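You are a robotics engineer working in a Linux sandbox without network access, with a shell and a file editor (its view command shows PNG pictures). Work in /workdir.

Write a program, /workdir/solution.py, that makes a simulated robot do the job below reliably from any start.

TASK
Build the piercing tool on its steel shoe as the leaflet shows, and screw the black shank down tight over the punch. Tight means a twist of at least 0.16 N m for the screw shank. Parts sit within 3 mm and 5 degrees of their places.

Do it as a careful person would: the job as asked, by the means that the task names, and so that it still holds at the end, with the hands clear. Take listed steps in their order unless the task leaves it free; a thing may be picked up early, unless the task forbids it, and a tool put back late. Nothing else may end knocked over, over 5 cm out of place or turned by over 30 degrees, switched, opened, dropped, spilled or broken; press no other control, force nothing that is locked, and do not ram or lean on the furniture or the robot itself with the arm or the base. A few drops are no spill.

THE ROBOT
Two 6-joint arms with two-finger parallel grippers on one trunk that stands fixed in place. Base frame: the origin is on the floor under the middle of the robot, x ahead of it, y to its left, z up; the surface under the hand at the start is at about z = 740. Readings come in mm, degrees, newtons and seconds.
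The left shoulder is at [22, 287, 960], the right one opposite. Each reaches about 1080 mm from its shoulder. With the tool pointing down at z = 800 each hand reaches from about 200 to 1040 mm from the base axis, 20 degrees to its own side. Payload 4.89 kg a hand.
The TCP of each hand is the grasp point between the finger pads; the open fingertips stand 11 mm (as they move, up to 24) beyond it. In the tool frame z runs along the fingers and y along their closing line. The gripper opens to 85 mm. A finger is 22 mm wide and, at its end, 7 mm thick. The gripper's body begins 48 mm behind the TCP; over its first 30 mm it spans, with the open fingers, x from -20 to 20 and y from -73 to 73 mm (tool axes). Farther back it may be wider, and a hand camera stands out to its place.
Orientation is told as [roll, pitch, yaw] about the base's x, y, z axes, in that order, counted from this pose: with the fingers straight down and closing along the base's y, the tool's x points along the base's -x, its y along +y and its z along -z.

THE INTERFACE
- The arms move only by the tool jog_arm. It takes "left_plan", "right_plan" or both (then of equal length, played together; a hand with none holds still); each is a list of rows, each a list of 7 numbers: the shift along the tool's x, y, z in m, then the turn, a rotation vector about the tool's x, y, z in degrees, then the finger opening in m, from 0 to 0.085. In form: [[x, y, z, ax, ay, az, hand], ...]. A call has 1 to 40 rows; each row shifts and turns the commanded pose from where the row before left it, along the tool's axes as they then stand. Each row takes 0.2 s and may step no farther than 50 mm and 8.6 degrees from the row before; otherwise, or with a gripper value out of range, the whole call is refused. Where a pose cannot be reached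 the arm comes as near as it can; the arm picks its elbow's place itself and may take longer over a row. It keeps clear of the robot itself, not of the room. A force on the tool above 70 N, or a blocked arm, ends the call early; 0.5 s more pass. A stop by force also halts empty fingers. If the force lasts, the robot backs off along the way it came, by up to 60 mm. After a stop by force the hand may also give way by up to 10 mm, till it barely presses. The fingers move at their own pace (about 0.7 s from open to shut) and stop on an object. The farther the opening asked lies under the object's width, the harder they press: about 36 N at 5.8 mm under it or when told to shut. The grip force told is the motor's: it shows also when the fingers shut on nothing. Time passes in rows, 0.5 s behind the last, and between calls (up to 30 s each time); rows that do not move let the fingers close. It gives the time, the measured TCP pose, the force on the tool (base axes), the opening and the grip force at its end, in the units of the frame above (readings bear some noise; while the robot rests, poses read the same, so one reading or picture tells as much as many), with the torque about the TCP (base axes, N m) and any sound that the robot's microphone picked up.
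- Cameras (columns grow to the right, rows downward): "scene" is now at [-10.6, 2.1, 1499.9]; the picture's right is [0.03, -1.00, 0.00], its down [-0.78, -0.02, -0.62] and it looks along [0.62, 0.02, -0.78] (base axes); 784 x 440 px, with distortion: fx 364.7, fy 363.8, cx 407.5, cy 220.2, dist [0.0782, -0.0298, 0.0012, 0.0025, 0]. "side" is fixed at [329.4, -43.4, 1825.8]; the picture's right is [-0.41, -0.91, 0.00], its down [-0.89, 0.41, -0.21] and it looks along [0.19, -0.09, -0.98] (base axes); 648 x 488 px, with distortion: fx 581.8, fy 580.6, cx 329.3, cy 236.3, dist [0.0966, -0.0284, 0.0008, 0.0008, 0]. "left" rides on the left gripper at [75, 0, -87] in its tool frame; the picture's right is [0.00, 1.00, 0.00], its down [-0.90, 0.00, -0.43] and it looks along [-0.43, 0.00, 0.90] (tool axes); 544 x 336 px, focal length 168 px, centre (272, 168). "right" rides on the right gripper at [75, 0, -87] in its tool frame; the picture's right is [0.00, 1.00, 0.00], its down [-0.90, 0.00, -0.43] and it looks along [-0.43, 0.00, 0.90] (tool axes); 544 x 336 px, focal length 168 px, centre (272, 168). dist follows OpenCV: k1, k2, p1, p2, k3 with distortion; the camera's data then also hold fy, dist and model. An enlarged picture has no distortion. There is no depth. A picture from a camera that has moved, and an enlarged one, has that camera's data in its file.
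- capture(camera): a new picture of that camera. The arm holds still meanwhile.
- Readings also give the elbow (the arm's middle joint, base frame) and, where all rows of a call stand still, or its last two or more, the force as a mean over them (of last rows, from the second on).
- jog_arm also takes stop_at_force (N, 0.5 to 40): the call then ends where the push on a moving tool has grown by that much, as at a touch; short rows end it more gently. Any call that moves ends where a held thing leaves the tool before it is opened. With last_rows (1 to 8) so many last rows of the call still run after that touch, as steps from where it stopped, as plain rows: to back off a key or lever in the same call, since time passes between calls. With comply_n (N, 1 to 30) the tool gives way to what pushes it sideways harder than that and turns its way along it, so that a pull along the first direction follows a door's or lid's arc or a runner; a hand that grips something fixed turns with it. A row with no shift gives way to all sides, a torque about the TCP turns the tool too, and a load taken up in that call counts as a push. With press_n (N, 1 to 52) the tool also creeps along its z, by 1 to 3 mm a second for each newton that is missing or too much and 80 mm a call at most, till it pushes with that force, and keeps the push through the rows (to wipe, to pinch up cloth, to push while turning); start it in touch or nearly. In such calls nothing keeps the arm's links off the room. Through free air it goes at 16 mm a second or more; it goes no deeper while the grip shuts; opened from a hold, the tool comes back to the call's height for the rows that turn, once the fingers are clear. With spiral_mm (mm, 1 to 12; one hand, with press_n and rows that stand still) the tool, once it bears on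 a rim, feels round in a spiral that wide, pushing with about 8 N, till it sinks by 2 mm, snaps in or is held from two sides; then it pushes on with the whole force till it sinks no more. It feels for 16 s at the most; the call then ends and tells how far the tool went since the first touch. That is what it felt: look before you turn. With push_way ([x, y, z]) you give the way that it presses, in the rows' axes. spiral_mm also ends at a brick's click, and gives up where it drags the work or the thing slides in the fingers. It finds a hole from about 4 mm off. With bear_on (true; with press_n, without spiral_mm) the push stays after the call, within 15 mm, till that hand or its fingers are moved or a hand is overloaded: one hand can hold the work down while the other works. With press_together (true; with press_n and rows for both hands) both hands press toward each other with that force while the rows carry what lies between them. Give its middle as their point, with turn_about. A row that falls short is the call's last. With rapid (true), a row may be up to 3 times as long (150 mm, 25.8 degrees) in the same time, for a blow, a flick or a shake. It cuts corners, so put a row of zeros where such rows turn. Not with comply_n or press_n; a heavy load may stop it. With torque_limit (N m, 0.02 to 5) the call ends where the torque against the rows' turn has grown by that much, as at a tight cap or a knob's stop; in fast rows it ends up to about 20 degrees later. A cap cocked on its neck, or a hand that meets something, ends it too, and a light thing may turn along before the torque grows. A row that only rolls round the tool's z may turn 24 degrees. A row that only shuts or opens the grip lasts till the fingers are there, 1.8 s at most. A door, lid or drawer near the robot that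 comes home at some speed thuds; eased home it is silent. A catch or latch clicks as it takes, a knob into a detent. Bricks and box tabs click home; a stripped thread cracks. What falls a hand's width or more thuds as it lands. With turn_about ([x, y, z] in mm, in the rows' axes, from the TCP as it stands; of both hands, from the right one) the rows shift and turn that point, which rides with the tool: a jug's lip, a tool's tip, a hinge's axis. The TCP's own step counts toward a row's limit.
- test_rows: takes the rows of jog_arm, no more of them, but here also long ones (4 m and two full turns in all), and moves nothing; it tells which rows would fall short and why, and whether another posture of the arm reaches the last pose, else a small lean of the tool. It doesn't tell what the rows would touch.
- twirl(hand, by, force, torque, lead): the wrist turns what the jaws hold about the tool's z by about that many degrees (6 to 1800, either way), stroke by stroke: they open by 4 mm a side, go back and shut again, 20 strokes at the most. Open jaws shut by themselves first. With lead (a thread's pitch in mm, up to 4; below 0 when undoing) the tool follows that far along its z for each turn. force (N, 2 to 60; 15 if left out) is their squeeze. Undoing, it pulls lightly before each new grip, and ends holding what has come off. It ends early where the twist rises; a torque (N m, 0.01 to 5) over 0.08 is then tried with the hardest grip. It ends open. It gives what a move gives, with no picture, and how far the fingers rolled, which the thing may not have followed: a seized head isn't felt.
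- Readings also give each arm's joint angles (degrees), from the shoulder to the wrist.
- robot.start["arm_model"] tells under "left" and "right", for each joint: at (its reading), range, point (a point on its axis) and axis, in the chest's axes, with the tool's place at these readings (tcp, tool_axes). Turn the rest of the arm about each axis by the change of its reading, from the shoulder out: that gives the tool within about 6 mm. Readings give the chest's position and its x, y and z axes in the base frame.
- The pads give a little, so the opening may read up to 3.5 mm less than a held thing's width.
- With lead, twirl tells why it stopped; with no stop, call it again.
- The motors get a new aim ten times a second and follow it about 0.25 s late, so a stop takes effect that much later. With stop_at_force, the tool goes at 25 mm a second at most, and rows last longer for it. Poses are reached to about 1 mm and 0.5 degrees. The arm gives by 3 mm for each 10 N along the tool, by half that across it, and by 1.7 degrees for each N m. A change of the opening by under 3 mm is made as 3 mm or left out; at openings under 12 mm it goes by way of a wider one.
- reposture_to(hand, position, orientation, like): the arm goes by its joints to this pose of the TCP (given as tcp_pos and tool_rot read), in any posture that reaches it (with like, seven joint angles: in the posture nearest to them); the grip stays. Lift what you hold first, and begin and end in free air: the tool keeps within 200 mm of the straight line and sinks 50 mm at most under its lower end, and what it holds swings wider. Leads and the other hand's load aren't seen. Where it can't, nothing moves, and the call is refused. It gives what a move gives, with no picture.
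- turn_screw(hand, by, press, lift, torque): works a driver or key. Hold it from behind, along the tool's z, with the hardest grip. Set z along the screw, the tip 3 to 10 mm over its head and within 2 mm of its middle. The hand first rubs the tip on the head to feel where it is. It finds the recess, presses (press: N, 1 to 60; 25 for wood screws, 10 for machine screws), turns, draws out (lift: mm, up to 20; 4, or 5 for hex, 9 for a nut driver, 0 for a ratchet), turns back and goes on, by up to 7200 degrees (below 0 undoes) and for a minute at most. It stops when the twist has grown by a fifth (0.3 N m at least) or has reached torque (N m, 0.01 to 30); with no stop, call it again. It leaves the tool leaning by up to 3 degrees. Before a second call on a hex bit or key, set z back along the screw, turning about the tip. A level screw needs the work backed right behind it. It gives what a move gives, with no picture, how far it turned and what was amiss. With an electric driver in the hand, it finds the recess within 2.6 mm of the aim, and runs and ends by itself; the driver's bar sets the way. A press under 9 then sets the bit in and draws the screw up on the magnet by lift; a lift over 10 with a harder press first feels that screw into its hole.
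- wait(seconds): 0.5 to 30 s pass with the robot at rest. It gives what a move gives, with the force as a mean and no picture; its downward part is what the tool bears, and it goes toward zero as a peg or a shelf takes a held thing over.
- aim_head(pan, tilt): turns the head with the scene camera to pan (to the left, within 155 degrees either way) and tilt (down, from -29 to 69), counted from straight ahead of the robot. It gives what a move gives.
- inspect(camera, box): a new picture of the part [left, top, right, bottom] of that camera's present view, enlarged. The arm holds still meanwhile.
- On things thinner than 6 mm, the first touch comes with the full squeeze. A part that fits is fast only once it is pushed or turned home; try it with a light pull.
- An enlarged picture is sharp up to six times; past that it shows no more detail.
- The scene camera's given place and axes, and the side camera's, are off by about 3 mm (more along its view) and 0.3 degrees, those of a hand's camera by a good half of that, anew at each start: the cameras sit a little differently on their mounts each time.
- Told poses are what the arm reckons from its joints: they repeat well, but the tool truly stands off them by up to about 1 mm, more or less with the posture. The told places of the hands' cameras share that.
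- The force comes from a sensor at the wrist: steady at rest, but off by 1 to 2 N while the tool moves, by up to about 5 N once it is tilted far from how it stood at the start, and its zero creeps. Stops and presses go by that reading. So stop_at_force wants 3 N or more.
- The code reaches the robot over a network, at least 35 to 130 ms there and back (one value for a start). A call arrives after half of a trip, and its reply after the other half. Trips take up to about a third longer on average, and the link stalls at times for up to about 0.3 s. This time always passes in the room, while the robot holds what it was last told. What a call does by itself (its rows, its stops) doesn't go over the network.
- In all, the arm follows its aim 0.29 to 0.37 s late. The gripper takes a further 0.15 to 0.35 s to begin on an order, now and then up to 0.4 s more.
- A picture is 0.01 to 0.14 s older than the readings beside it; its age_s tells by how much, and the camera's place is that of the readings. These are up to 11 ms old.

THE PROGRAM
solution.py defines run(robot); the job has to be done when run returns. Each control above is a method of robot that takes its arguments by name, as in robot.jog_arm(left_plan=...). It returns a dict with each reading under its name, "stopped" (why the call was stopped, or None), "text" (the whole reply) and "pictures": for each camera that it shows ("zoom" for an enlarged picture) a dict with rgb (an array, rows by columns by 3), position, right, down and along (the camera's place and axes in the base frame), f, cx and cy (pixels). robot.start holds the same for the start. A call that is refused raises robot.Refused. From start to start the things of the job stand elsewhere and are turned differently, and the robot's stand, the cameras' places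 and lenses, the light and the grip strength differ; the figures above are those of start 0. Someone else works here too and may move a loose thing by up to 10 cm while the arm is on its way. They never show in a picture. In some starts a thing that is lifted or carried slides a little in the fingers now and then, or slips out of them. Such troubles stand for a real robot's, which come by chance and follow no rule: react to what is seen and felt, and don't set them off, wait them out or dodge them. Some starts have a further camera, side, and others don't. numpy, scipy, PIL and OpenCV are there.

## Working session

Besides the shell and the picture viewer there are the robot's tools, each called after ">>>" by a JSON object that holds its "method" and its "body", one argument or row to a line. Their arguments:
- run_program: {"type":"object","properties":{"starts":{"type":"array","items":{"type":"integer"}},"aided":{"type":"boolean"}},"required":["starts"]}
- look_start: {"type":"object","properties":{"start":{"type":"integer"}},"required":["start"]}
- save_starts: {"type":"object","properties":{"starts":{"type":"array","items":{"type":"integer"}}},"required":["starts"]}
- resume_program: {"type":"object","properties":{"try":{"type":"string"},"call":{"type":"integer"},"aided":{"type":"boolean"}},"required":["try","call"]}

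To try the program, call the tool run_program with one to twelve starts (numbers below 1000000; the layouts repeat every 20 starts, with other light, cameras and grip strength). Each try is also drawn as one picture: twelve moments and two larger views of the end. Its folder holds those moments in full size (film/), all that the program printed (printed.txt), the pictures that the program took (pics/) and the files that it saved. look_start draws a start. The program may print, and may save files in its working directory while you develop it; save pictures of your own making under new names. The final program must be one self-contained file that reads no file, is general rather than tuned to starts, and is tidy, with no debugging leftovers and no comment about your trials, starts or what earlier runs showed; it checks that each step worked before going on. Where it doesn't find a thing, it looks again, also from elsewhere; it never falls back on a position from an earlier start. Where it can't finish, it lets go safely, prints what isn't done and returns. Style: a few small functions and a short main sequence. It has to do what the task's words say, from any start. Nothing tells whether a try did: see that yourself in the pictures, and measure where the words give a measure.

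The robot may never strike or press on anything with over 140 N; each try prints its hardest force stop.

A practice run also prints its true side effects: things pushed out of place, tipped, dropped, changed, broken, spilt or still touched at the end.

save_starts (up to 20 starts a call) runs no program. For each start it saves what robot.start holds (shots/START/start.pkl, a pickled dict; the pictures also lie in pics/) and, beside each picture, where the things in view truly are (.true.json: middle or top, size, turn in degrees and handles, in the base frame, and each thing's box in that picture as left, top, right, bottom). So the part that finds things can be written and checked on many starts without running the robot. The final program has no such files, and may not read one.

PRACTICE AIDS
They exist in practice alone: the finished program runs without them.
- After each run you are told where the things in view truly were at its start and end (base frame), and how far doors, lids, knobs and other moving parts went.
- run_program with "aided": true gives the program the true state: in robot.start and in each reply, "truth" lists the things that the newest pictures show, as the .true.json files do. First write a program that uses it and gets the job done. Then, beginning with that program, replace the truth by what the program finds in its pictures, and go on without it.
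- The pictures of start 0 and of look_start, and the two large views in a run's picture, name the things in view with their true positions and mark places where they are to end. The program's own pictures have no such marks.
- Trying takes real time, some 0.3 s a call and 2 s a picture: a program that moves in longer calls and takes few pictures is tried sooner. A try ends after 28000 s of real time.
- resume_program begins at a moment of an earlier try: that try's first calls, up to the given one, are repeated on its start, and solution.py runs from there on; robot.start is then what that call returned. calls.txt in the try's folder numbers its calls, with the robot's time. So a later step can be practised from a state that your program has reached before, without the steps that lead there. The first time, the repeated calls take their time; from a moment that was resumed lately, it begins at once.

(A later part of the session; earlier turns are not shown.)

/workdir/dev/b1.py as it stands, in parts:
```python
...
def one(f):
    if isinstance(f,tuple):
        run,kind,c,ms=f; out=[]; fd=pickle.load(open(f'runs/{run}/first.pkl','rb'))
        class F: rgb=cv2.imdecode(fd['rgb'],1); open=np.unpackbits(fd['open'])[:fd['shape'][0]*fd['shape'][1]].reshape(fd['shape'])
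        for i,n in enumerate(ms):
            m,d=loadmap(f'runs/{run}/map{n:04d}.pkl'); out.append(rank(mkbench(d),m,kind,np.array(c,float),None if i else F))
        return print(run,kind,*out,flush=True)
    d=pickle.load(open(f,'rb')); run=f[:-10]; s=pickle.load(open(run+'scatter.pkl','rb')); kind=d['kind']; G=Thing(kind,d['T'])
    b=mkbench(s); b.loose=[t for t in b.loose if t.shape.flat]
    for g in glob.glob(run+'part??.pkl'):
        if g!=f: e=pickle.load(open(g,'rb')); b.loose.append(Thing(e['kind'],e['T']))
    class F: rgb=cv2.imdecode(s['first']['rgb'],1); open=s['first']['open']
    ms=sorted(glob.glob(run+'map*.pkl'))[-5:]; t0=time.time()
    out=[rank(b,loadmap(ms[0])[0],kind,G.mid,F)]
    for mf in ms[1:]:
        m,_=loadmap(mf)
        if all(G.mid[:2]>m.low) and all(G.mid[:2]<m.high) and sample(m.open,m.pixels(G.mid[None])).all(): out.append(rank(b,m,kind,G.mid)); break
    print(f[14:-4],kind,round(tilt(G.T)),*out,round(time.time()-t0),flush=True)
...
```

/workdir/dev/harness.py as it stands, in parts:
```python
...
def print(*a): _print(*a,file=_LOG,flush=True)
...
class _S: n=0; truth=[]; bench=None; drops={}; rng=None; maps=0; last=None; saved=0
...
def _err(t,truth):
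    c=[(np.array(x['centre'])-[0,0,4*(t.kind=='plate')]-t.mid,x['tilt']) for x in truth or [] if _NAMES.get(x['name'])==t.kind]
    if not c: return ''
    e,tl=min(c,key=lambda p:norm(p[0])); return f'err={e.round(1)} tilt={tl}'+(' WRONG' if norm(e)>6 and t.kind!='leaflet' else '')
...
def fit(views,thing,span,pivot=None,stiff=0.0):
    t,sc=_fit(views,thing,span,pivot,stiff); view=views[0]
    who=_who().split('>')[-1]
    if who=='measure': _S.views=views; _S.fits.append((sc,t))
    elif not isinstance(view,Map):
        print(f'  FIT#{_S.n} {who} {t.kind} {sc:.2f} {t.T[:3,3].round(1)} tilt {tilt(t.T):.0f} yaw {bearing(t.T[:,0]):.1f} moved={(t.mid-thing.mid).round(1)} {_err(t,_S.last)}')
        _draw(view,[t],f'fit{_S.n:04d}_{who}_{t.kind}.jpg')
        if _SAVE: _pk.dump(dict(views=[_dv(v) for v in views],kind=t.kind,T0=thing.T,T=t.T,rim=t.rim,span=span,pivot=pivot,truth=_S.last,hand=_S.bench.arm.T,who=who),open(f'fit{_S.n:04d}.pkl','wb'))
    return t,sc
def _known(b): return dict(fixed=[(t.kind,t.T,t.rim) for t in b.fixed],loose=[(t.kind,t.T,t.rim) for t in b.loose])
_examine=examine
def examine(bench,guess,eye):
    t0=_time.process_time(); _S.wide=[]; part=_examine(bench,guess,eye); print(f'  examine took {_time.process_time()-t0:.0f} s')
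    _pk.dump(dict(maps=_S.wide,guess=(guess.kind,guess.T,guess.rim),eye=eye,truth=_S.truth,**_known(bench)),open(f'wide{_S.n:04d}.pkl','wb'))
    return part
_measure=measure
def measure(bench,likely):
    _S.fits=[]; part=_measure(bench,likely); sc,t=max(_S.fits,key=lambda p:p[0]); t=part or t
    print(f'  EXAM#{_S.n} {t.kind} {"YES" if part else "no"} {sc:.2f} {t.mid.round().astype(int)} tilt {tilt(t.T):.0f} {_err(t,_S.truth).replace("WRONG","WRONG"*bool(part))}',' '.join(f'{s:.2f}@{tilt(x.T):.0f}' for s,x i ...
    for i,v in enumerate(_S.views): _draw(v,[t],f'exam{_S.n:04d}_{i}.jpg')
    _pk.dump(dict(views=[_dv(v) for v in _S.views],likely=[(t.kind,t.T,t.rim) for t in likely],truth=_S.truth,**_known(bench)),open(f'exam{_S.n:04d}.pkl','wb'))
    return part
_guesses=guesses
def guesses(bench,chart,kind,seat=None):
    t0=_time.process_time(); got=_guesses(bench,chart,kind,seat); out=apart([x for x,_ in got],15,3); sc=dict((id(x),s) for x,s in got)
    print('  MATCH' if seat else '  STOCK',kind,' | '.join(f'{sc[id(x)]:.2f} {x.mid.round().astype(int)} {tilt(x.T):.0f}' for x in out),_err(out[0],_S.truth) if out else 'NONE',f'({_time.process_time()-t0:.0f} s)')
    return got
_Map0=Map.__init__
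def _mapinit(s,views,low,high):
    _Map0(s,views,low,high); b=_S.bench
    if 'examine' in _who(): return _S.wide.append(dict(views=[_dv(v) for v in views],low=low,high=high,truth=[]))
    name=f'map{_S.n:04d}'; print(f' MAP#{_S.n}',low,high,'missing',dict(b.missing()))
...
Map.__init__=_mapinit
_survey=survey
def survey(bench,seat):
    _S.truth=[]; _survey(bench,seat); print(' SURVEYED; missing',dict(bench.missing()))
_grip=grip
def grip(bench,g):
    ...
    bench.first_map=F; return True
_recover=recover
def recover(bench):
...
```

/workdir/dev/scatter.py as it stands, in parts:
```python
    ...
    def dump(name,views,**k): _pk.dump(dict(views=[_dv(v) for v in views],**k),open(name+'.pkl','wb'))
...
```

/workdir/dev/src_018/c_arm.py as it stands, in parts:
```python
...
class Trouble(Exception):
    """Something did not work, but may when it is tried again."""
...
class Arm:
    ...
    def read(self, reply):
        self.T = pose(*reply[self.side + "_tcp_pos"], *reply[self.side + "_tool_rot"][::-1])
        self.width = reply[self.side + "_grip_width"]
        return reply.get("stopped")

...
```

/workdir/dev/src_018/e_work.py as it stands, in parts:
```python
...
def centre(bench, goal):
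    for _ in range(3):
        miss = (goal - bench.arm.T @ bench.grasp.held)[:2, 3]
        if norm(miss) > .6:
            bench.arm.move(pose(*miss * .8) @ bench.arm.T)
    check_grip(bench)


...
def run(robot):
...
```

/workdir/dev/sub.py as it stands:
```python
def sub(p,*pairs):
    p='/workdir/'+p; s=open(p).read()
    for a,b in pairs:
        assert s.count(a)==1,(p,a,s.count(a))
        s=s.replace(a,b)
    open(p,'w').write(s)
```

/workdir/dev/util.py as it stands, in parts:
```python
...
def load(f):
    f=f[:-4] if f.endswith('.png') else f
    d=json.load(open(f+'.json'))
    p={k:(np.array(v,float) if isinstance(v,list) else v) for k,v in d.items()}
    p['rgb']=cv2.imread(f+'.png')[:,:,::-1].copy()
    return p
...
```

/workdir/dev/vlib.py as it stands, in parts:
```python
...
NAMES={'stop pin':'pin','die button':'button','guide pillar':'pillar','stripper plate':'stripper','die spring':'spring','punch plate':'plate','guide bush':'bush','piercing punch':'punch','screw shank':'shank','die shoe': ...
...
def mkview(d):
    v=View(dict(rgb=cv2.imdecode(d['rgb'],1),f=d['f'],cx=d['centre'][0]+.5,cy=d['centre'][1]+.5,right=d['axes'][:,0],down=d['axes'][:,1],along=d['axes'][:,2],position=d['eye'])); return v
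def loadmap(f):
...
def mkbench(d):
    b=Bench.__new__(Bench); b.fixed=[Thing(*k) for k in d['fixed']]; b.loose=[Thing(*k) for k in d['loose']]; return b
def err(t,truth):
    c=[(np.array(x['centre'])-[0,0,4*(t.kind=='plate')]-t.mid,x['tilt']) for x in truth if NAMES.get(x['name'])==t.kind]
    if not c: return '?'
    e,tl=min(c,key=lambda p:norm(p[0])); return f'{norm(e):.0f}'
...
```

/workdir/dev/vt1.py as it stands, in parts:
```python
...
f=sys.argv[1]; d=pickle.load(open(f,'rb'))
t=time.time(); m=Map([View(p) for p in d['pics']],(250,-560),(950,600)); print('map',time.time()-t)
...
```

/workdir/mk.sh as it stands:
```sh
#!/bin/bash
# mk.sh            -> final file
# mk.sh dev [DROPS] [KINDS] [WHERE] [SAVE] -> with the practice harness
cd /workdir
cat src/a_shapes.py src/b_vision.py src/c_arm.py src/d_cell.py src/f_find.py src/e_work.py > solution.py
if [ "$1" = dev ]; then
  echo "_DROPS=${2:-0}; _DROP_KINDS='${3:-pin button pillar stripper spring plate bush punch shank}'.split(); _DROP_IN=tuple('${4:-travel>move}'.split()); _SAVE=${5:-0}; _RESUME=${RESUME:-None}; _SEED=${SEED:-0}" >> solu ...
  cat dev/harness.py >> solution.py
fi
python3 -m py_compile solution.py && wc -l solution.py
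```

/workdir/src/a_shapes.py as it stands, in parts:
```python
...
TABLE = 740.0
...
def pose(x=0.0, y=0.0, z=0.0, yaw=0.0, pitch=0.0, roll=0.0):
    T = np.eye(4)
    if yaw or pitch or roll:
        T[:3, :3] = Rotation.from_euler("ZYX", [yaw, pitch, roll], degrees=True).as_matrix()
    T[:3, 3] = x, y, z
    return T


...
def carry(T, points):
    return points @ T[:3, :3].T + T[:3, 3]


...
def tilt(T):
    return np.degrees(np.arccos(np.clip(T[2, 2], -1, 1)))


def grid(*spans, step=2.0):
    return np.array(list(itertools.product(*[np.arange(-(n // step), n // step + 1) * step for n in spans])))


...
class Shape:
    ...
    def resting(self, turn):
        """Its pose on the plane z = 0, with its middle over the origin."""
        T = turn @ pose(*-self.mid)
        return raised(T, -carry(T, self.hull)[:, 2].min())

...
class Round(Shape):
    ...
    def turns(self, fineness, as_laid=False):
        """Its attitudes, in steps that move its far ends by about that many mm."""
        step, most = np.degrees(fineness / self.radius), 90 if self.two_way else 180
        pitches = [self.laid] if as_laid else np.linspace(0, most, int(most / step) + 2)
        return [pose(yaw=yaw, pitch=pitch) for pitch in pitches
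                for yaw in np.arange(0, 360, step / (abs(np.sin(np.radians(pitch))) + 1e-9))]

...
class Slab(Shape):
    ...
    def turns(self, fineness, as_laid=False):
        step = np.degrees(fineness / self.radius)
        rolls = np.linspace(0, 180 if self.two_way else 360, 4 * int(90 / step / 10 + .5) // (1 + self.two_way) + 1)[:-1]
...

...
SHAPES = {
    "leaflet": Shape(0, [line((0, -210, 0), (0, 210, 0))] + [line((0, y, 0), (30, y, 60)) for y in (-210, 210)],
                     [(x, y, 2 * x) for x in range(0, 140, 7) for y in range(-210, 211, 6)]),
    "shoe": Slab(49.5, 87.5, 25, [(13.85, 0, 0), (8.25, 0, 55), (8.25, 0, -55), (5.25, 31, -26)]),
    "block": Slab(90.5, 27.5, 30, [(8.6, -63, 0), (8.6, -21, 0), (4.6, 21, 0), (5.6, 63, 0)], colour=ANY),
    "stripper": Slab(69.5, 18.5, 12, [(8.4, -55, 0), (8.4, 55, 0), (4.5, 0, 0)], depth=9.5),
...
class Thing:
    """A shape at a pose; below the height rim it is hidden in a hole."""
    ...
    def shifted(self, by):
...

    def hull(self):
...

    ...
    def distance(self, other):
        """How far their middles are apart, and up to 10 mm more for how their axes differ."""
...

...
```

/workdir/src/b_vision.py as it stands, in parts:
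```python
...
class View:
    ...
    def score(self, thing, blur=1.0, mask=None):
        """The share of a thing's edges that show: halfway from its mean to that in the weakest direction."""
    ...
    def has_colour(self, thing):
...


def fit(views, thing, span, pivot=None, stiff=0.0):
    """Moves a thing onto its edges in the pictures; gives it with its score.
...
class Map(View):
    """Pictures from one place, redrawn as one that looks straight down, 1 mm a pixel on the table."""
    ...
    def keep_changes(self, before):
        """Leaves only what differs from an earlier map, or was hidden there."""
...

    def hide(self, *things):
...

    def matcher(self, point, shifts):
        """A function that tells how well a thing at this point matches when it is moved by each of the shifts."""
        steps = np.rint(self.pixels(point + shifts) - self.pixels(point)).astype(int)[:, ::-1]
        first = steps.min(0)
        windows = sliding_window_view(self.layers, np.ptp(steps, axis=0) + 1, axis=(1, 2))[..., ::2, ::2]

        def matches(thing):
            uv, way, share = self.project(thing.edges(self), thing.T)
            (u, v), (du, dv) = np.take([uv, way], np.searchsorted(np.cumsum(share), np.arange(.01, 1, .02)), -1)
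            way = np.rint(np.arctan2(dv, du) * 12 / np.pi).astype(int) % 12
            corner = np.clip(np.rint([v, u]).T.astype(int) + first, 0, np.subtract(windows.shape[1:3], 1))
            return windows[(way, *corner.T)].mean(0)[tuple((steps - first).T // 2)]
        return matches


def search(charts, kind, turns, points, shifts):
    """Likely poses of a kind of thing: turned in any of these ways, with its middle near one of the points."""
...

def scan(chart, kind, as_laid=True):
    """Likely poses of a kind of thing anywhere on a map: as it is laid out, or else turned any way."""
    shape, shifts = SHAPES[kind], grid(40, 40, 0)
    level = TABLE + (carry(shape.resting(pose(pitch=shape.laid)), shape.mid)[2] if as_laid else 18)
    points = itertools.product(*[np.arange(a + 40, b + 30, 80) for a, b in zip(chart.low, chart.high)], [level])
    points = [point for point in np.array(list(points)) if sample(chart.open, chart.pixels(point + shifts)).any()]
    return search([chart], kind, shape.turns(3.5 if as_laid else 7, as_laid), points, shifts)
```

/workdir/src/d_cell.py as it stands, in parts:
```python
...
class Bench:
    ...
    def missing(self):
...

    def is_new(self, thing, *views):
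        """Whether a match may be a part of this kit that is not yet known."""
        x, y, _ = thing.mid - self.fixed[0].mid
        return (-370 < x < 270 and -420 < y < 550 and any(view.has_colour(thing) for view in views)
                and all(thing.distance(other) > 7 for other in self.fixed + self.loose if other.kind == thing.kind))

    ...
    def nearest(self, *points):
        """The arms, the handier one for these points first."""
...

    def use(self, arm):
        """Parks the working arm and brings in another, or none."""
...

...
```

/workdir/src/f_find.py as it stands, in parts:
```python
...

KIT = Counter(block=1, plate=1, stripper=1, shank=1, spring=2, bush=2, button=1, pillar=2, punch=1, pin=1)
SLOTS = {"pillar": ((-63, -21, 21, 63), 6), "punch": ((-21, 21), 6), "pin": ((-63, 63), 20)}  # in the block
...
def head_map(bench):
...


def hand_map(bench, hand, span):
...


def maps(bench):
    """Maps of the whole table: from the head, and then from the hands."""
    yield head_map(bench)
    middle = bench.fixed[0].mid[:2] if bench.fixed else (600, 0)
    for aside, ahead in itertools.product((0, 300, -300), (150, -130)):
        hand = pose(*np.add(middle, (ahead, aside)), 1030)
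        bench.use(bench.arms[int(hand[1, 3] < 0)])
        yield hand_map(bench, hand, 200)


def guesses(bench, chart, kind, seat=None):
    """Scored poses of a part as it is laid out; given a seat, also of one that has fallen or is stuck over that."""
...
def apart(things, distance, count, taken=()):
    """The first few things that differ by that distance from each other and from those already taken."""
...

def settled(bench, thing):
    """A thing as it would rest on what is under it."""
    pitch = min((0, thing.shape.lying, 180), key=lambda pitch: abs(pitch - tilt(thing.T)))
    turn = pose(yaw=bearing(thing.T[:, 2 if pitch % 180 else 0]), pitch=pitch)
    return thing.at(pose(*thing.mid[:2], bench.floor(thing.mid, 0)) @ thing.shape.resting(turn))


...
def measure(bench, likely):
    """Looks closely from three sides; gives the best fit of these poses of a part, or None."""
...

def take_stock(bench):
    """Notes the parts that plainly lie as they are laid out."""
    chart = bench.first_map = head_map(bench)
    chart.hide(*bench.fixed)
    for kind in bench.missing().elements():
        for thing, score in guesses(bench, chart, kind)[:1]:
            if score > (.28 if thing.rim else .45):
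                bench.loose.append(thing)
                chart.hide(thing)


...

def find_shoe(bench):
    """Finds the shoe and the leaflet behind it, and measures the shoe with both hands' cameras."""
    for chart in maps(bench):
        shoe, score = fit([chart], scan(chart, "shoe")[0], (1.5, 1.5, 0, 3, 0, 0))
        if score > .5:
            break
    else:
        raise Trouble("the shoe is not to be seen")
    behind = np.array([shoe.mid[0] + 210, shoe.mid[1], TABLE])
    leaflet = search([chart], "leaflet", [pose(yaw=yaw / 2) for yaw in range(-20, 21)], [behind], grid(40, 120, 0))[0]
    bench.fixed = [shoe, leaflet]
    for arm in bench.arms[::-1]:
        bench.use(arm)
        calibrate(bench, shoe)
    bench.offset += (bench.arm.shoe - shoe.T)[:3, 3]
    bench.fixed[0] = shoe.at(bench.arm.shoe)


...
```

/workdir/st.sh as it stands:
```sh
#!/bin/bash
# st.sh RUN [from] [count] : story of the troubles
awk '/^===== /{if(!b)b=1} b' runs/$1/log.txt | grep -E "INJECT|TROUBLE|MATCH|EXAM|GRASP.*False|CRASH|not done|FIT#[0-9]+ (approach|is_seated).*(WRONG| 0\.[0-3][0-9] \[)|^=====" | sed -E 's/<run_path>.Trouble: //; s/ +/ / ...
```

```bash
cd /workdir && export OMP_NUM_THREADS=1 OPENBLAS_NUM_THREADS=1 && cat > dev/b2.py <<'E'
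exec(open('dev/vlib.py').read()); cv2.setNumThreads(1)
from multiprocessing import Pool
def one(f):
    if isinstance(f,tuple):
        d=pickle.load(open(f'runs/{f[0]}.pkl','rb')); b=mkbench(d); kind=f[1]; c=np.array(f[2],float); name=f[0]
        charts=[Map([mkview(v) for v in m['views']],m['low'],m['high']) for m in d['maps']]; mid=(charts[0].low+charts[0].high)/2
    else:
        d=pickle.load(open(f,'rb')); run=f[:-10]; s=pickle.load(open(run+'scatter.pkl','rb')); kind=d['kind']; c=Thing(kind,d['T']).mid; name=f[14:-4]
        b=mkbench(s); b.loose=[t for t in b.loose if t.shape.flat]; mid=d['mid']
        for g in glob.glob(run+'part??.pkl'):
            if g!=f: e=pickle.load(open(g,'rb')); b.loose.append(Thing(e['kind'],e['T']))
        charts=[Map([mkview(v)],d['mid']-100,d['mid']+100) for v in d['wide']]
    for ch in charts: ch.hide(*b.fixed,*b.loose)
    t0=time.time(); points=np.r_[mid,0]+np.array([(x,y,z) for x,y in grid(45,45,step=45)[[0,2,6,8]] for z in (752,780)])
    found=search(charts,kind,SHAPES[kind].turns(5),points,grid(44,44,14))
    found=[t for t in found if t.hull()[:,2].min()>TABLE-12 and b.is_new(t,*charts)]
    top=apart(found,30,4); sc=[np.mean([ch.score(t,1.6,ch.open) for ch in charts]) for t in top]
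    sc2=[np.mean([ch.score(fit(charts,t,(3,3,3,6,6,6))[0],1.,ch.open) for ch in charts[:1]]) for t in top[:0]]
    print(name,kind,(c[:2]-mid).round(),' '.join(f"{s:.2f}{'*'*int(norm(t.mid-c)<12)}" for t,s in zip(top,sc)),round(time.time()-t0),flush=True)
fs=[f for f in sorted(glob.glob('runs/019_*/part??.pkl')) if pickle.load(open(f,'rb'))['kind'] in sys.argv[1:]]
fs=[('018_start30/wide0528','punch',(678,166,746)),('018_start32/wide1293','pin',(752,151,745)),('018_start32/wide0137','pin',(752,151,745)),('018_start43/wide0749','punch',(633,122,773)),('018_start43/wide0767','punch',(633,122,773)),('018_start43/wide0788','punch',(633,122,773))]+fs
Pool(2).map(one,fs,1)
E
time timeout 570 python3 dev/b2.py pin punch pillar
```

```text
018_start32/wide1293 pin [ 5. 16.] 0.29 0.28* 0.25 0.25 4
018_start32/wide0137 pin [ 38. 102.] 0.42 0.36 0.31 0.27 3
018_start30/wide0528 punch [32. 27.] 0.48* 0.35 0.34 0.33 27
018_start43/wide0749 punch [ -64. -105.] 0.40 0.35 0.34 0.34 28
018_start43/wide0767 punch [ 30. 119.] 0.33 0.30 0.24 0.21 28
1/part01 pin [2. 3.] 0.32* 0.28 0.24 0.17 4
018_start43/wide0788 punch [ 19. 150.] 0.31 0.23 0.22 0.20 27
1/part06 pillar [10. -8.] 0.56* 0.43 0.40 0.29 28
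1/part03 pillar [-15.  -3.] 0.57* 0.32 0.30 0.29 34
12/part01 pin [2. 1.] 0.30* 0.29 0.25 0.24 4
1/part10 punch [-12.  12.] 0.60* 0.49 0.49 0.33 31
12/part03 pillar [18. 17.] 0.51* 0.47 0.46 0.46 33
12/part06 pillar [-10.   0.] 0.54* 0.33 0.23 0.23 28
12/part10 punch [ 20. -21.] 0.44* 0.29 0.29 0.27 26
14/part05 pin [-1.  3.] 0.68* 0.38 0.29 0.27 3
14/part01 punch [ 0. -8.] 0.44 0.43 0.37* 0.25 28
14/part07 pillar [19.  7.] 0.55* 0.44 0.44 0.40 33
17/part01 pin [5. 9.] 0.32* 0.29 0.28 0.23 6
14/part10 pillar [18. 10.] 0.53* 0.44 0.40 0.38 29
17/part06 pillar [ -4. -11.] 0.55* 0.44 0.37 0.22 35
17/part10 punch [ 8. 21.] 0.45* 0.30 0.20 0.10 29
2/part01 pin [4. 9.] 0.63* 0.27 0.27 0.27 4
2/part06 pillar [7. 3.] 0.48* 0.43 0.42 0.38 30
2/part03 pillar [20.  2.] 0.53* 0.49 0.46 0.46 35
4/part01 pin [1. 5.] 0.36* 0.25 0.21 0.19 5
2/part10 punch [5. 4.] 0.42* 0.33 0.21 37
4/part03 pillar [ 18. -10.] 0.41* 0.34 0.30 0.23 34
4/part06 pillar [-9. -7.] 0.44 0.41* 0.39 0.32 37
6/part01 pin [15. -8.] 0.43* 0.18 0.18 0.14 5
4/part10 punch [-19.   1.] 0.47* 0.45 0.26 0.24 42
6/part03 pillar [ 7. 18.] 0.46* 0.36 0.35 0.35 40
6/part06 pillar [ 4. 15.] 0.47* 0.32 0.31 0.13 42
8/part01 pin [ -1. -12.] 0.57* 0.30 0.26 0.25 3
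8/part03 pillar [16. 19.] 0.54* 0.37 0.29 0.27 27
6/part10 punch [-19.   3.] 0.45* 0.36 0.27 39
8/part10 punch [-4. 18.] 0.41 0.35* 0.25 -0.01 30
8/part06 pillar [ 15. -11.] 0.53* 0.47 0.43 0.43 35
real	7m47.442s
user	15m20.143s
sys	0m1.209s
```

```bash
cd /workdir && export OMP_NUM_THREADS=1 OPENBLAS_NUM_THREADS=1 && python3 - <<'E'
s=open('dev/b2.py').read()
a=s.index("    top=apart(found,30,4)"); b=s.index("    print(name")
s=s[:a]+'''    t1=time.time(); S=lambda t:np.mean([ch.score(t,1.,ch.open) for ch in charts])
    found=sorted([fit(charts,t,(3,3,3,*[200/t.shape.radius]*3))[0] for t in apart(found,8,16)],key=lambda t:-S(t)); found=[t for t in found if b.is_new(t,*charts)]
    top=apart(found,30,3); sc=[S(t) for t in top]; name+=f' ({time.time()-t1:.0f})'
'''+s[b:]
open('dev/b2.py','w').write(s)
E
time timeout 570 python3 dev/b2.py pin punch
```

```text
018_start32/wide1293 (5) pin [ 5. 16.] 0.36* 0.28 0.12 11
018_start32/wide0137 (4) pin [ 38. 102.] 0.33 0.15 0.04 7
018_start30/wide0528 (6) punch [32. 27.] 0.56* 0.34 0.28 44
018_start43/wide0749 (9) punch [ -64. -105.] 0.31 0.31 0.20 36
018_start43/wide0767 (6) punch [ 30. 119.] 0.20 0.19 0.16 36
018_start43/wide0788 (7) punch [ 19. 150.] 0.18 0.17 0.15 35
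1/part01 (6) pin [2. 3.] 0.43* 0.22 0.20 11
12/part01 (6) pin [2. 1.] 0.38* 0.35 0.10 12
1/part10 (9) punch [-12.  12.] 0.71* 0.45 0.40 39
12/part10 (7) punch [ 20. -21.] 0.53* 0.23 0.21 43
14/part05 (6) pin [-1.  3.] 0.62* 0.45 0.27 10
17/part01 (4) pin [5. 9.] 0.41* 0.24 0.22 8
14/part01 (9) punch [ 0. -8.] 0.47* 0.36 0.11 42
2/part01 (4) pin [4. 9.] 0.60* 0.24 0.20 8
17/part10 (8) punch [ 8. 21.] 0.48* 0.15 37
4/part01 (5) pin [1. 5.] 0.38* 0.21 0.14 8
2/part10 (6) punch [5. 4.] 0.48* 0.35 38
6/part01 (5) pin [15. -8.] 0.49* 0.12 0.10 8
4/part10 (7) punch [-19.   1.] 0.54* 0.35 35
8/part01 (5) pin [ -1. -12.] 0.62* 0.20 0.05 9
6/part10 (6) punch [-19.   3.] 0.52* 0.32 34
8/part10 (8) punch [-4. 18.] 0.39* 0.33 0.19 36
real	4m55.862s
user	9m11.907s
sys	0m1.547s
```

```bash
cd /workdir && export OMP_NUM_THREADS=1 OPENBLAS_NUM_THREADS=1 && python3 - <<'E'
exec(open('dev/sub.py').read())
sub('src/b_vision.py',
('''    def matcher(self, point, shifts):''','''    def busiest(self):
        """The places where most edges are left, as points a little over the table."""
        edges = cv2.GaussianBlur(self.layers.max(0).clip(0) ** 2, (0, 0), 10)
        peaks = sorted(np.argwhere((edges == maximum_filter(edges, 60)) & (edges > .015)), key=lambda p: -edges[tuple(p)])
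        return [self.eye[:2] + (peak - self.centre[::-1]) * (1 - 15 / self.f) for peak in peaks]

    def matcher(self, point, shifts):'''))
s=open('src/b_vision.py').read()
s=s[:s.index('def scan(')]+'''def scan(chart, kind):
    """Likely poses of a kind of thing that lies anywhere on a map as it is laid out."""
    shape = SHAPES[kind]
    level = TABLE + carry(shape.resting(pose(pitch=shape.laid)), shape.mid)[2]
    points = itertools.product(*[np.arange(a + 40, b + 30, 80) for a, b in zip(chart.low, chart.high)], [level])
    return search([chart], kind, shape.turns(3.5, as_laid=True), np.array(list(points)), grid(40, 40, 0))
'''
open('src/b_vision.py','w').write(s)
E
cat > dev/b0.py <<'E'
exec(open('dev/vlib.py').read()); cv2.setNumThreads(1)
from multiprocessing import Pool
def rank(b,m,c,F):
    m.keep_changes(F); m.hide(*b.fixed,*b.loose); sp=m.busiest()
    sp=[p for p in sp if -370<p[0]-b.fixed[0].mid[0]<270 and -420<p[1]-b.fixed[0].mid[1]<550]
    hit=[abs(p-c[:2]).max()<70 for p in sp]
    return f'{hit.index(True) if any(hit) else -1}/{len(sp)}'
def one(run):
    out=[]
    if '019' in run:
        s=pickle.load(open(run+'scatter.pkl','rb')); parts=[pickle.load(open(g,'rb')) for g in sorted(glob.glob(run+'part??.pkl'))]
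        class F: rgb=cv2.imdecode(s['first']['rgb'],1); open=s['first']['open']
        m0=loadmap(sorted(glob.glob(run+'map*.pkl'))[-5])[0]
        import copy
        for d in parts:
            if d['kind']=='shank': continue
            b=mkbench(s); b.loose=[t for t in b.loose if t.shape.flat]+[Thing(e['kind'],e['T']) for e in parts if e is not d]
            out.append(d['kind'][:3]+rank(b,copy.deepcopy(m0),Thing(d['kind'],d['T']).mid,F))
    else:
        fd=pickle.load(open(f'{run}first.pkl','rb')); seen=set()
        class F: rgb=cv2.imdecode(fd['rgb'],1); open=np.unpackbits(fd['open'])[:fd['shape'][0]*fd['shape'][1]].reshape(fd['shape'])
        for f in sorted(glob.glob(run+'map*.pkl'))[1:14]:
            d=pickle.load(open(f,'rb'))
            if len(d['views'])<4: continue
            b=mkbench(d)
            for kind in b.missing():
                tr=[t for t in d['truth'] if NAMES.get(t['name'])==kind and all(norm(k.mid-t['centre'])>8 for k in b.fixed+b.loose if k.kind==kind)]
                if tr and kind not in seen: seen.add(kind); out.append(kind[:3]+rank(b,loadmap(f)[0],np.array(tr[-1]['centre']),F))
    print(run[5:],*out,flush=True)
Pool(2).map(one,sorted(glob.glob('runs/01[89]_*/')),1)
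E
time python3 dev/b0.py
```

```text
018_start31/ pil0/26 spr0/25 bus0/26
018_start32/ pin1/26
018_start30/ sha-1/31 str1/31 spr0/28 pla0/28 bus0/27 pun0/30
019_start1/ but0/39 pin0/40 pil0/40 spr0/38 bus0/40 pil0/39 spr0/39 bus0/40 pun0/38
018_start43/ sha0/36 pin4/38 pil1/32 str0/37 pla5/31 pun11/29
019_start12/ but0/28 pin0/29 pil0/30 spr0/29 bus0/29 pil0/27 spr0/29 bus0/27 pun0/28
019_start14/ pun1/49 but1/50 pin1/50 pil1/49 spr1/50 bus0/50 pil11/52 spr1/50 bus1/51
019_start17/ but1/40 pin2/41 spr0/40 bus0/40 pil2/37 spr0/40 bus0/40 pun0/40
019_start2/ but0/38 pin0/37 pil0/40 spr0/37 bus0/38 pil0/41 spr0/39 bus0/40 pun0/40
019_start6/ but0/27 pin0/28 pil1/27 spr0/27 bus0/27 pil0/27 spr0/28 bus1/27 pun0/27
019_start4/ but0/36 pin0/36 pil1/34 spr0/35 bus0/35 pil0/36 spr0/35 bus1/34 pun0/34
019_start8/ but0/23 pin3/24 pil0/20 spr0/22 bus0/24 pil0/22 spr0/23 bus0/23 pun0/22
real	0m31.606s
user	0m52.254s
sys	0m5.490s
```

```bash
cd /workdir && export OMP_NUM_THREADS=1 OPENBLAS_NUM_THREADS=1 && grep -h -B3 "^TROUBLE the arm" runs/019_*/log.txt | grep STOP | cut -c1-220; cat dev/vt11.py; ls runs | tr '\n' ' '; python3 - <<'E'
s=open('src/f_find.py').read()
head=s[:s.index('def maps(bench)')]
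mid=s[s.index('def settled('):s.index('def take_stock')]
tail=s[s.index('def find_shoe'):]
new=head+'''def apart(things, distance, count):
    """The first few things that differ by that distance from each other."""
    chosen = []
    for thing in things:
        if len(chosen) < count and all(thing.distance(other) > distance for other in chosen):
            chosen.append(thing)
    return chosen


def in_block(bench, kind):
    """The poses that a kind of part may have in the holes of the block."""
    places, z = SLOTS.get(kind, ((), 0))
    return [Thing(kind, block.T @ pose(x, 0, z), TABLE + 30)
            for block in bench.loose if block.kind == "block" for x in places]


def laid_out(bench, chart, kind):
    """The likeliest pose, and its score, of a part that lies as it is laid out; or nothing."""
    found = in_block(bench, kind) if kind in SLOTS else scan(chart, kind)
    found = apart((thing for thing in found if bench.is_new(thing, chart)), 6, 8)
    fits = [fit([chart], thing, (3, 3, 0, 0 if thing.rim else 3, 0, 0)) for thing in found]
    scored = [(thing, score if thing.rim else chart.score(thing, 1., chart.open)) for thing, score in fits]
    return sorted(scored, key=lambda pair: -pair[1])[:1]


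def take_stock(bench):
    """Notes the parts that plainly lie as they are laid out."""
    chart = bench.first_map = head_map(bench)
    chart.hide(*bench.fixed)
    for kind in bench.missing().elements():
        for thing, score in laid_out(bench, chart, kind):
            if score > (.35 if thing.rim else .5):
                bench.loose.append(thing)
                chart.hide(thing)


'''+mid+'''def guesses(bench, charts, place, kind, seat):
    """Likely poses of a part near a place: turned any way, in the block, or stuck over its seat."""
    shape, known, points = SHAPES[kind], bench.points(), []
    for tile in place + 45 * np.array([(-1, -1), (-1, 1), (1, -1), (1, 1)]):
        top = min(known[norm(known[:, :2] - tile, axis=1) < 70, 2].max(initial=TABLE), TABLE + 120)
        points += [np.r_[tile, z] for z in np.arange(TABLE + 12, top + min(shape.radius, 57) + 14, 28)]
    found = search(charts, kind, shape.turns(7 if shape.flat else 5), points, grid(44, 44, 14))
    found = apart((thing for thing in found if thing.hull()[:, 2].min() > TABLE - 12), 8, 16)
    fits = [fit(charts, thing, (3, 3, 3, *[200 / shape.radius] * 3))[0] for thing in found]
    scored = [(thing, np.mean([chart.score(thing, 1., chart.open) for chart in charts])) for thing in fits]
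    stuck = [seat.shifted((0, 0, z)) for z in np.arange(0, TABLE + 125 - seat.T[2, 3], 5) if seat.kind == kind]
    scored += [fit(charts, thing, (1.5, 1.5, 3, 0, 0, 0))
               for thing in in_block(bench, kind) + stuck if norm(thing.mid[:2] - place) < 100]
    scored.sort(key=lambda pair: -pair[1])
    return [thing for thing, score in scored if score > .27 and bench.is_new(thing, *charts)]


def examine(bench, place, seat):
    """Looks down on a place from three sides, and notes the missing parts that are there."""
    bench.use(bench.nearest(place)[0])
    charts = [hand_map(bench, pose(*place, 940, yaw), 100) for yaw in (-100, 0, 100)]
    for kind in bench.missing().elements():
        for chart in charts:
            chart.hide(*bench.fixed, *bench.loose)
        likely = guesses(bench, charts, place, kind, seat)
        for first in apart(likely, 30, 2):
            if part := measure(bench, apart((thing for thing in likely if thing.distance(first) < 30), 4, 6)):
                bench.loose.append(part)
                break


def likely_places(bench):
    """Checks the known parts from the head; gives where to look first for the missing ones."""
    chart = head_map(bench)
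    for thing in list(bench.loose):
        if fit([chart], thing, (3, 3, 0, 0, 0, 0))[1] < .35:
            bench.loose.remove(thing)
            bench.loose += filter(None, [measure(bench, [thing])])
    chart.hide(*bench.fixed, *bench.loose)
    seen = [thing.mid[:2] for kind in bench.missing() for thing, score in laid_out(bench, chart, kind) if score > .35]
    chart.keep_changes(bench.first_map)
    changed = list(filter(bench.is_near, chart.busiest()))
    return changed[:1] + seen + changed[1:2] + [bench.fixed[0].mid[:2] + (50, 0)] + changed[2:4]


def find(bench, seat):
    """A loose part for this seat. Missing parts are sought in likely places, and this one all over the table."""
    def parts():
        return [thing for thing in bench.loose if thing.kind == seat.kind]

    likely, visited = likely_places(bench) if bench.missing() else [], []
    everywhere = sorted(grid(170, 340, step=170) - (70, 0), key=norm) + bench.fixed[0].mid[:2]
    for count, place in enumerate([*likely, *everywhere]):
        if not bench.missing() or count >= len(likely) and parts():
            break
        if all(norm(place - other) > 45 for other in visited):
            visited.append(place)
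            examine(bench, place, seat)
    if not parts():
        raise Trouble(f"the {seat.kind} is not to be seen")
    return min(parts(), key=lambda part: norm((part.mid - seat.mid)[:2]))


def wide_maps(bench):
    """Maps of the table's middle: from the head, and then from each hand."""
    yield head_map(bench)
    for arm in bench.arms:
        bench.use(arm)
        yield hand_map(bench, pose(680, 50 * arm.sign, 1060), 200)


'''+tail.replace("in maps(bench)","in wide_maps(bench)")
open('src/f_find.py','w').write(new)
exec(open('dev/sub.py').read())
sub('src/d_cell.py',
('''    def is_new(self, thing, *views):''','''    def is_near(self, point):
        """Whether a point lies in this job's part of the table, clear of the wall and of the other kits."""
        x, y = point[:2] - self.fixed[0].mid[:2]
        return -370 < x < 270 and -420 < y < 550

    def is_new(self, thing, *views):'''),
('''        x, y, _ = thing.mid - self.fixed[0].mid
        return (-370 < x < 270 and -420 < y < 550 and any(view.has_colour(thing) for view in views)
''','''        return (self.is_near(thing.mid) and any(view.has_colour(thing) for view in views)
'''))
E
```

```text
   #112 r t=223 travel>move p=[481.5, -343.9, 813.3] r=[-0.2, 28.6, 41.3] F=[0.0, -1.5, -0.4] w=0.0 STOP9 (right hand): the held thing left the tool; the commanded pose i
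   #76 l t=172 travel>move p=[661.6, 262.9, 981.1] r=[0.0, 0.9, 32.7] F=[1.0, 0.1, -0.7] w=0.0 STOP5 (left hand): the held thing left the tool; the commanded pose is
exec(open('dev/vlib.py').read())
for f in sys.argv[1:]:
    t0=time.time(); m,d=loadmap(f); b=mkbench(dict(fixed=[],loose=[]))
    shoe,sc=fit([m],scan(m,'shoe',[0])[0],(1.5,1.5,0,3,0,0))
    behind=np.array([shoe.mid[0]+210,shoe.mid[1],TABLE])
    leaflet=search([m],"leaflet",[pose(yaw=yaw/2) for yaw in range(-20,21)],[behind],grid(40,120,0))[0]
    b.fixed=[shoe,leaflet]; m.hide(*b.fixed); out=[f'shoe {sc:.2f}/{err(shoe,d["truth"])} leaf {(leaflet.mid-shoe.mid)[:2].round()}']
    for kind in b.missing().elements():
        g=guesses(b,m,kind)
        if g:
            t,s=g[0]; out.append(f'{kind[:3]} {s:.2f}/{err(t,d["truth"])}')
            if s>.45: b.loose.append(t); m.hide(t)
        else: out.append(kind+' NONE')
    print(f[5:],' '.join(out),f'{time.time()-t0:.0f}s')
002_start0 003_start0 004_start0 005_start0 006_start0 007_start20 007_start21 007_start22 008_start3 008_start5 009_start3 009_start5 010_start1 010_start14 010_start15 010_start2 010_start6 010_start7 011_start0 012_start23 013_start23 013_start25 014_start26 014_start27 014_start28 014_start43 015_start26 016_start26 017_start27 017_start29 017_start43 018_start30 018_start31 018_start32 018_start43 019_start1 019_start12 019_start14 019_start17 019_start2 019_start4 019_start6 019_start8 
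```

```bash
cd /workdir && export OMP_NUM_THREADS=1 OPENBLAS_NUM_THREADS=1 && cat > dev/vt11.py <<'E'
exec(open('dev/vlib.py').read()); cv2.setNumThreads(1)
from multiprocessing import Pool
def one(f):
    t0=time.time(); m,d=loadmap(f); b=mkbench(dict(fixed=[],loose=[]))
    shoe,sc=fit([m],scan(m,'shoe')[0],(1.5,1.5,0,3,0,0))
    behind=np.array([shoe.mid[0]+210,shoe.mid[1],TABLE])
    leaflet=search([m],"leaflet",[pose(yaw=yaw/2) for yaw in range(-20,21)],[behind],grid(40,120,0))[0]
    b.fixed=[shoe,leaflet]; m.hide(*b.fixed); out=[f'shoe {sc:.2f}/{err(shoe,d["truth"])} leaf {(leaflet.mid-shoe.mid)[:2].round()}']
    for kind in b.missing().elements():
        g=laid_out(b,m,kind)
        if g:
            t,s=g[0]; e=err(t,d["truth"]); out.append(f'{kind[:3]} {s*100:.0f}'+('' if e!='?' and int(e)<5 else '/'+e))
            if s>(.35 if t.rim else .5): b.loose.append(t); m.hide(t)
        else: out.append(kind+' NONE')
    out.append('| false')
    for kind in ('plate','stripper','shank','spring','bush','button'):
        out+=[f'{s*100:.0f}' for t,s in laid_out(b,m,kind)] or ['-']
    print(f[5:].split('/')[0],' '.join(out),f'{time.time()-t0:.0f}s',flush=True)
fs=[sorted(glob.glob(r+'map*.pkl'))[0] for r in sorted(glob.glob('runs/01[6-9]_*/'))]+['runs/010_start15/survey1.pkl']
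Pool(2).map(one,fs,1)
E
time timeout 570 python3 dev/vt11.py
```

```text
016_start26 shoe 0.84/? leaf [198. -44.] blo 63/? pla 82 str 90 sha 57 spr 94 spr 93 bus 85 bus 82 but 82 pil 75 pil 70 pun 67 pin 72 | false 27 26 19 21 24 52 96s
017_start27 shoe 0.84/? leaf [214.   0.] blo 60/? pla 81 str 83 sha 68 spr 94 spr 93 bus 90 bus 88 but 84 pil 73 pil 65 pun 72 pin 71 | false 27 32 41 19 27 51 100s
017_start43 shoe 0.80/? leaf [218. -60.] blo 66/? pla 80 str 83 sha 57 spr 94 spr 93 bus 86 bus 83 but 82 pil 58 pil 57 pun 66 pin 72 | false 20 25 25 18 25 55 73s
017_start29 shoe 0.81/? leaf [204. -34.] blo 64/? pla 73 str 87 sha 69 spr 94 spr 85 bus 85 bus 82 but 77 pil 67 pil 64 pun 62 pin 68 | false 26 27 13 19 23 55 111s
018_start30 shoe 0.80/? leaf [220.   0.] blo 62/? pla 75 str 83 sha 58 spr 95 spr 94 bus 88 bus 87 but 84 pil 67 pil 52 pun 67 pin 66 | false 23 26 16 21 26 50 72s
018_start31 shoe 0.84/? leaf [202.  12.] blo 63/? pla 74 str 86 sha 66 spr 94 spr 93 bus 86 bus 86 but 89 pil 58 pil 47 pun 63 pin 64 | false 24 32 10 19 11 47 69s
018_start32 shoe 0.81/? leaf [212.  22.] blo 58/? pla 78 str 81 sha 64 spr 92 spr 91 bus 85 bus 83 but 82 pil 70/5 pil 58/6 pun 62 pin 68 | false 21 29 11 3 17 52 84s
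018_start43 shoe 0.77/? leaf [218. -60.] blo 66/? pla 79 str 84 sha 50/455 spr 93 spr 93 bus 86 bus 81 but 81 pil 58 pil 53 pun 68 pin 72 | false 21 24 56 16 22 56 84s
019_start1 shoe 0.84/? leaf [224. -72.] blo 66/? pla 91 str 92 sha 65 spr 94 spr 94 bus 88 bus 86 but 80 pil 64 pil 62 pun 68 pin 72 | false 28 26 20 19 26 53 70s
019_start12 shoe 0.88/? leaf [216.  24.] blo 61/? pla 80 str 85 sha 59 spr 93 spr 92 bus 88 bus 87 but 86 pil 74 pil 67 pun 71 pin 71 | false 26 27 17 21 21 56 70s
019_start14 shoe 0.74/? leaf [216.  40.] blo 71/? pla 78 str 87 sha 66 spr 95 spr 92 bus 87 bus 83 but 83 pil 66 pil 65 pun 67 pin 71 | false 26 30 30 20 25 52 69s
019_start17 shoe 0.80/? leaf [220.  -4.] blo 65/? pla 78 str 92 sha 67 spr 94 spr 93 bus 90 bus 86 but 77 pil 47/5 pil 47/5 pun 61 pin 71 | false 27 29 22 20 21 52 69s
019_start2 shoe 0.79/? leaf [200. -12.] blo 67/? pla 72 str 89 sha 52 spr 95 spr 92 bus 86 bus 85 but 79 pil 73 pil 72 pun 70 pin 73 | false 25 26 32 18 23 57 73s
real	9m30.011s
user	0m0.398s
sys	0m0.104s
```

```bash
cd /workdir && python3 - <<'E'
exec(open('dev/sub.py').read())
sub('src/f_find.py',("stripper=1, shank=1, spring=2, bush=2, button=1,","stripper=1, spring=2, bush=2, button=1, shank=1,"))
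s=open('dev/harness.py').read()
a=s.index('_examine=examine'); b=s.index('_measure=measure')
s=s[:a]+'''_examine=examine
def examine(bench,place,seat):
    t0=_time.process_time(); _S.wide=[]; known=_known(bench); print('  LOOK',np.round(place),dict(bench.missing())); _examine(bench,place,seat); print(f'  examine took {_time.process_time()-t0:.0f} s')
    _pk.dump(dict(maps=_S.wide,place=place,seat=(seat.kind,seat.T,seat.rim),truth=_S.truth,**known),open(f'wide{_S.n:04d}.pkl','wb'))
'''+s[b:]
a=s.index('_guesses=guesses'); b=s.index('_Map0=Map')
s=s[:a]+'''_guesses=guesses
def guesses(bench,charts,place,kind,seat):
    t0=_time.process_time(); got=_guesses(bench,charts,place,kind,seat); out=apart(got,30,3)
    print('  MATCH',kind,' | '.join(f'{np.mean([c.score(x) for c in charts]):.2f} {x.mid.round().astype(int)} {tilt(x.T):.0f}' for x in out),_err(out[0],_S.truth) if out else 'NONE',f'({_time.process_time()-t0:.0f} s)')
    return got
_laid=laid_out
def laid_out(bench,chart,kind):
    got=_laid(bench,chart,kind); print('  STOCK',kind,*[f'{s:.2f} {x.mid.round().astype(int)} {_err(x,_S.truth)}' for x,s in got]); return got
'''+s[b:]
a=s.index('_survey=survey'); b=s.index('_grip=grip')
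s=s[:a]+'''_likely=likely_places
def likely_places(bench):
    _S.truth=[]; return _likely(bench)
'''+s[b:]
s=s.replace("if who=='measure':","if who=='best_fit':").replace("' '.join(f'{s:.2f}@{tilt(x.T):.0f}' for s,x in _S.fits))","' '.join(f'{s:.2f}@{tilt(x.T):.0f}' for s,x in sorted(_S.fits,key=lambda p:-p[0])[:5]))")
s=s.replace("_recover=recover","""_cal=calibrate
def calibrate(bench,shoe):
    global minimize
    m0=minimize; R=[]
    def minimize(*a,**k): R.append(m0(*a,**k)); return R[-1]
    try: _cal(bench,shoe)
    finally: minimize=m0; print('  CALIB',round(R[-1].fun,2),R[-1].x.round(2))
_recover=recover""")
open('dev/harness.py','w').write(s)
E
sed -i 's/INJECT|TROUBLE|MATCH/INJECT|TROUBLE|LOOK|MATCH/' st.sh; ./mk.sh dev 3 "pin button pillar stripper spring plate bush punch shank" "travel>move" 1
```

```text
1283 solution.py
```

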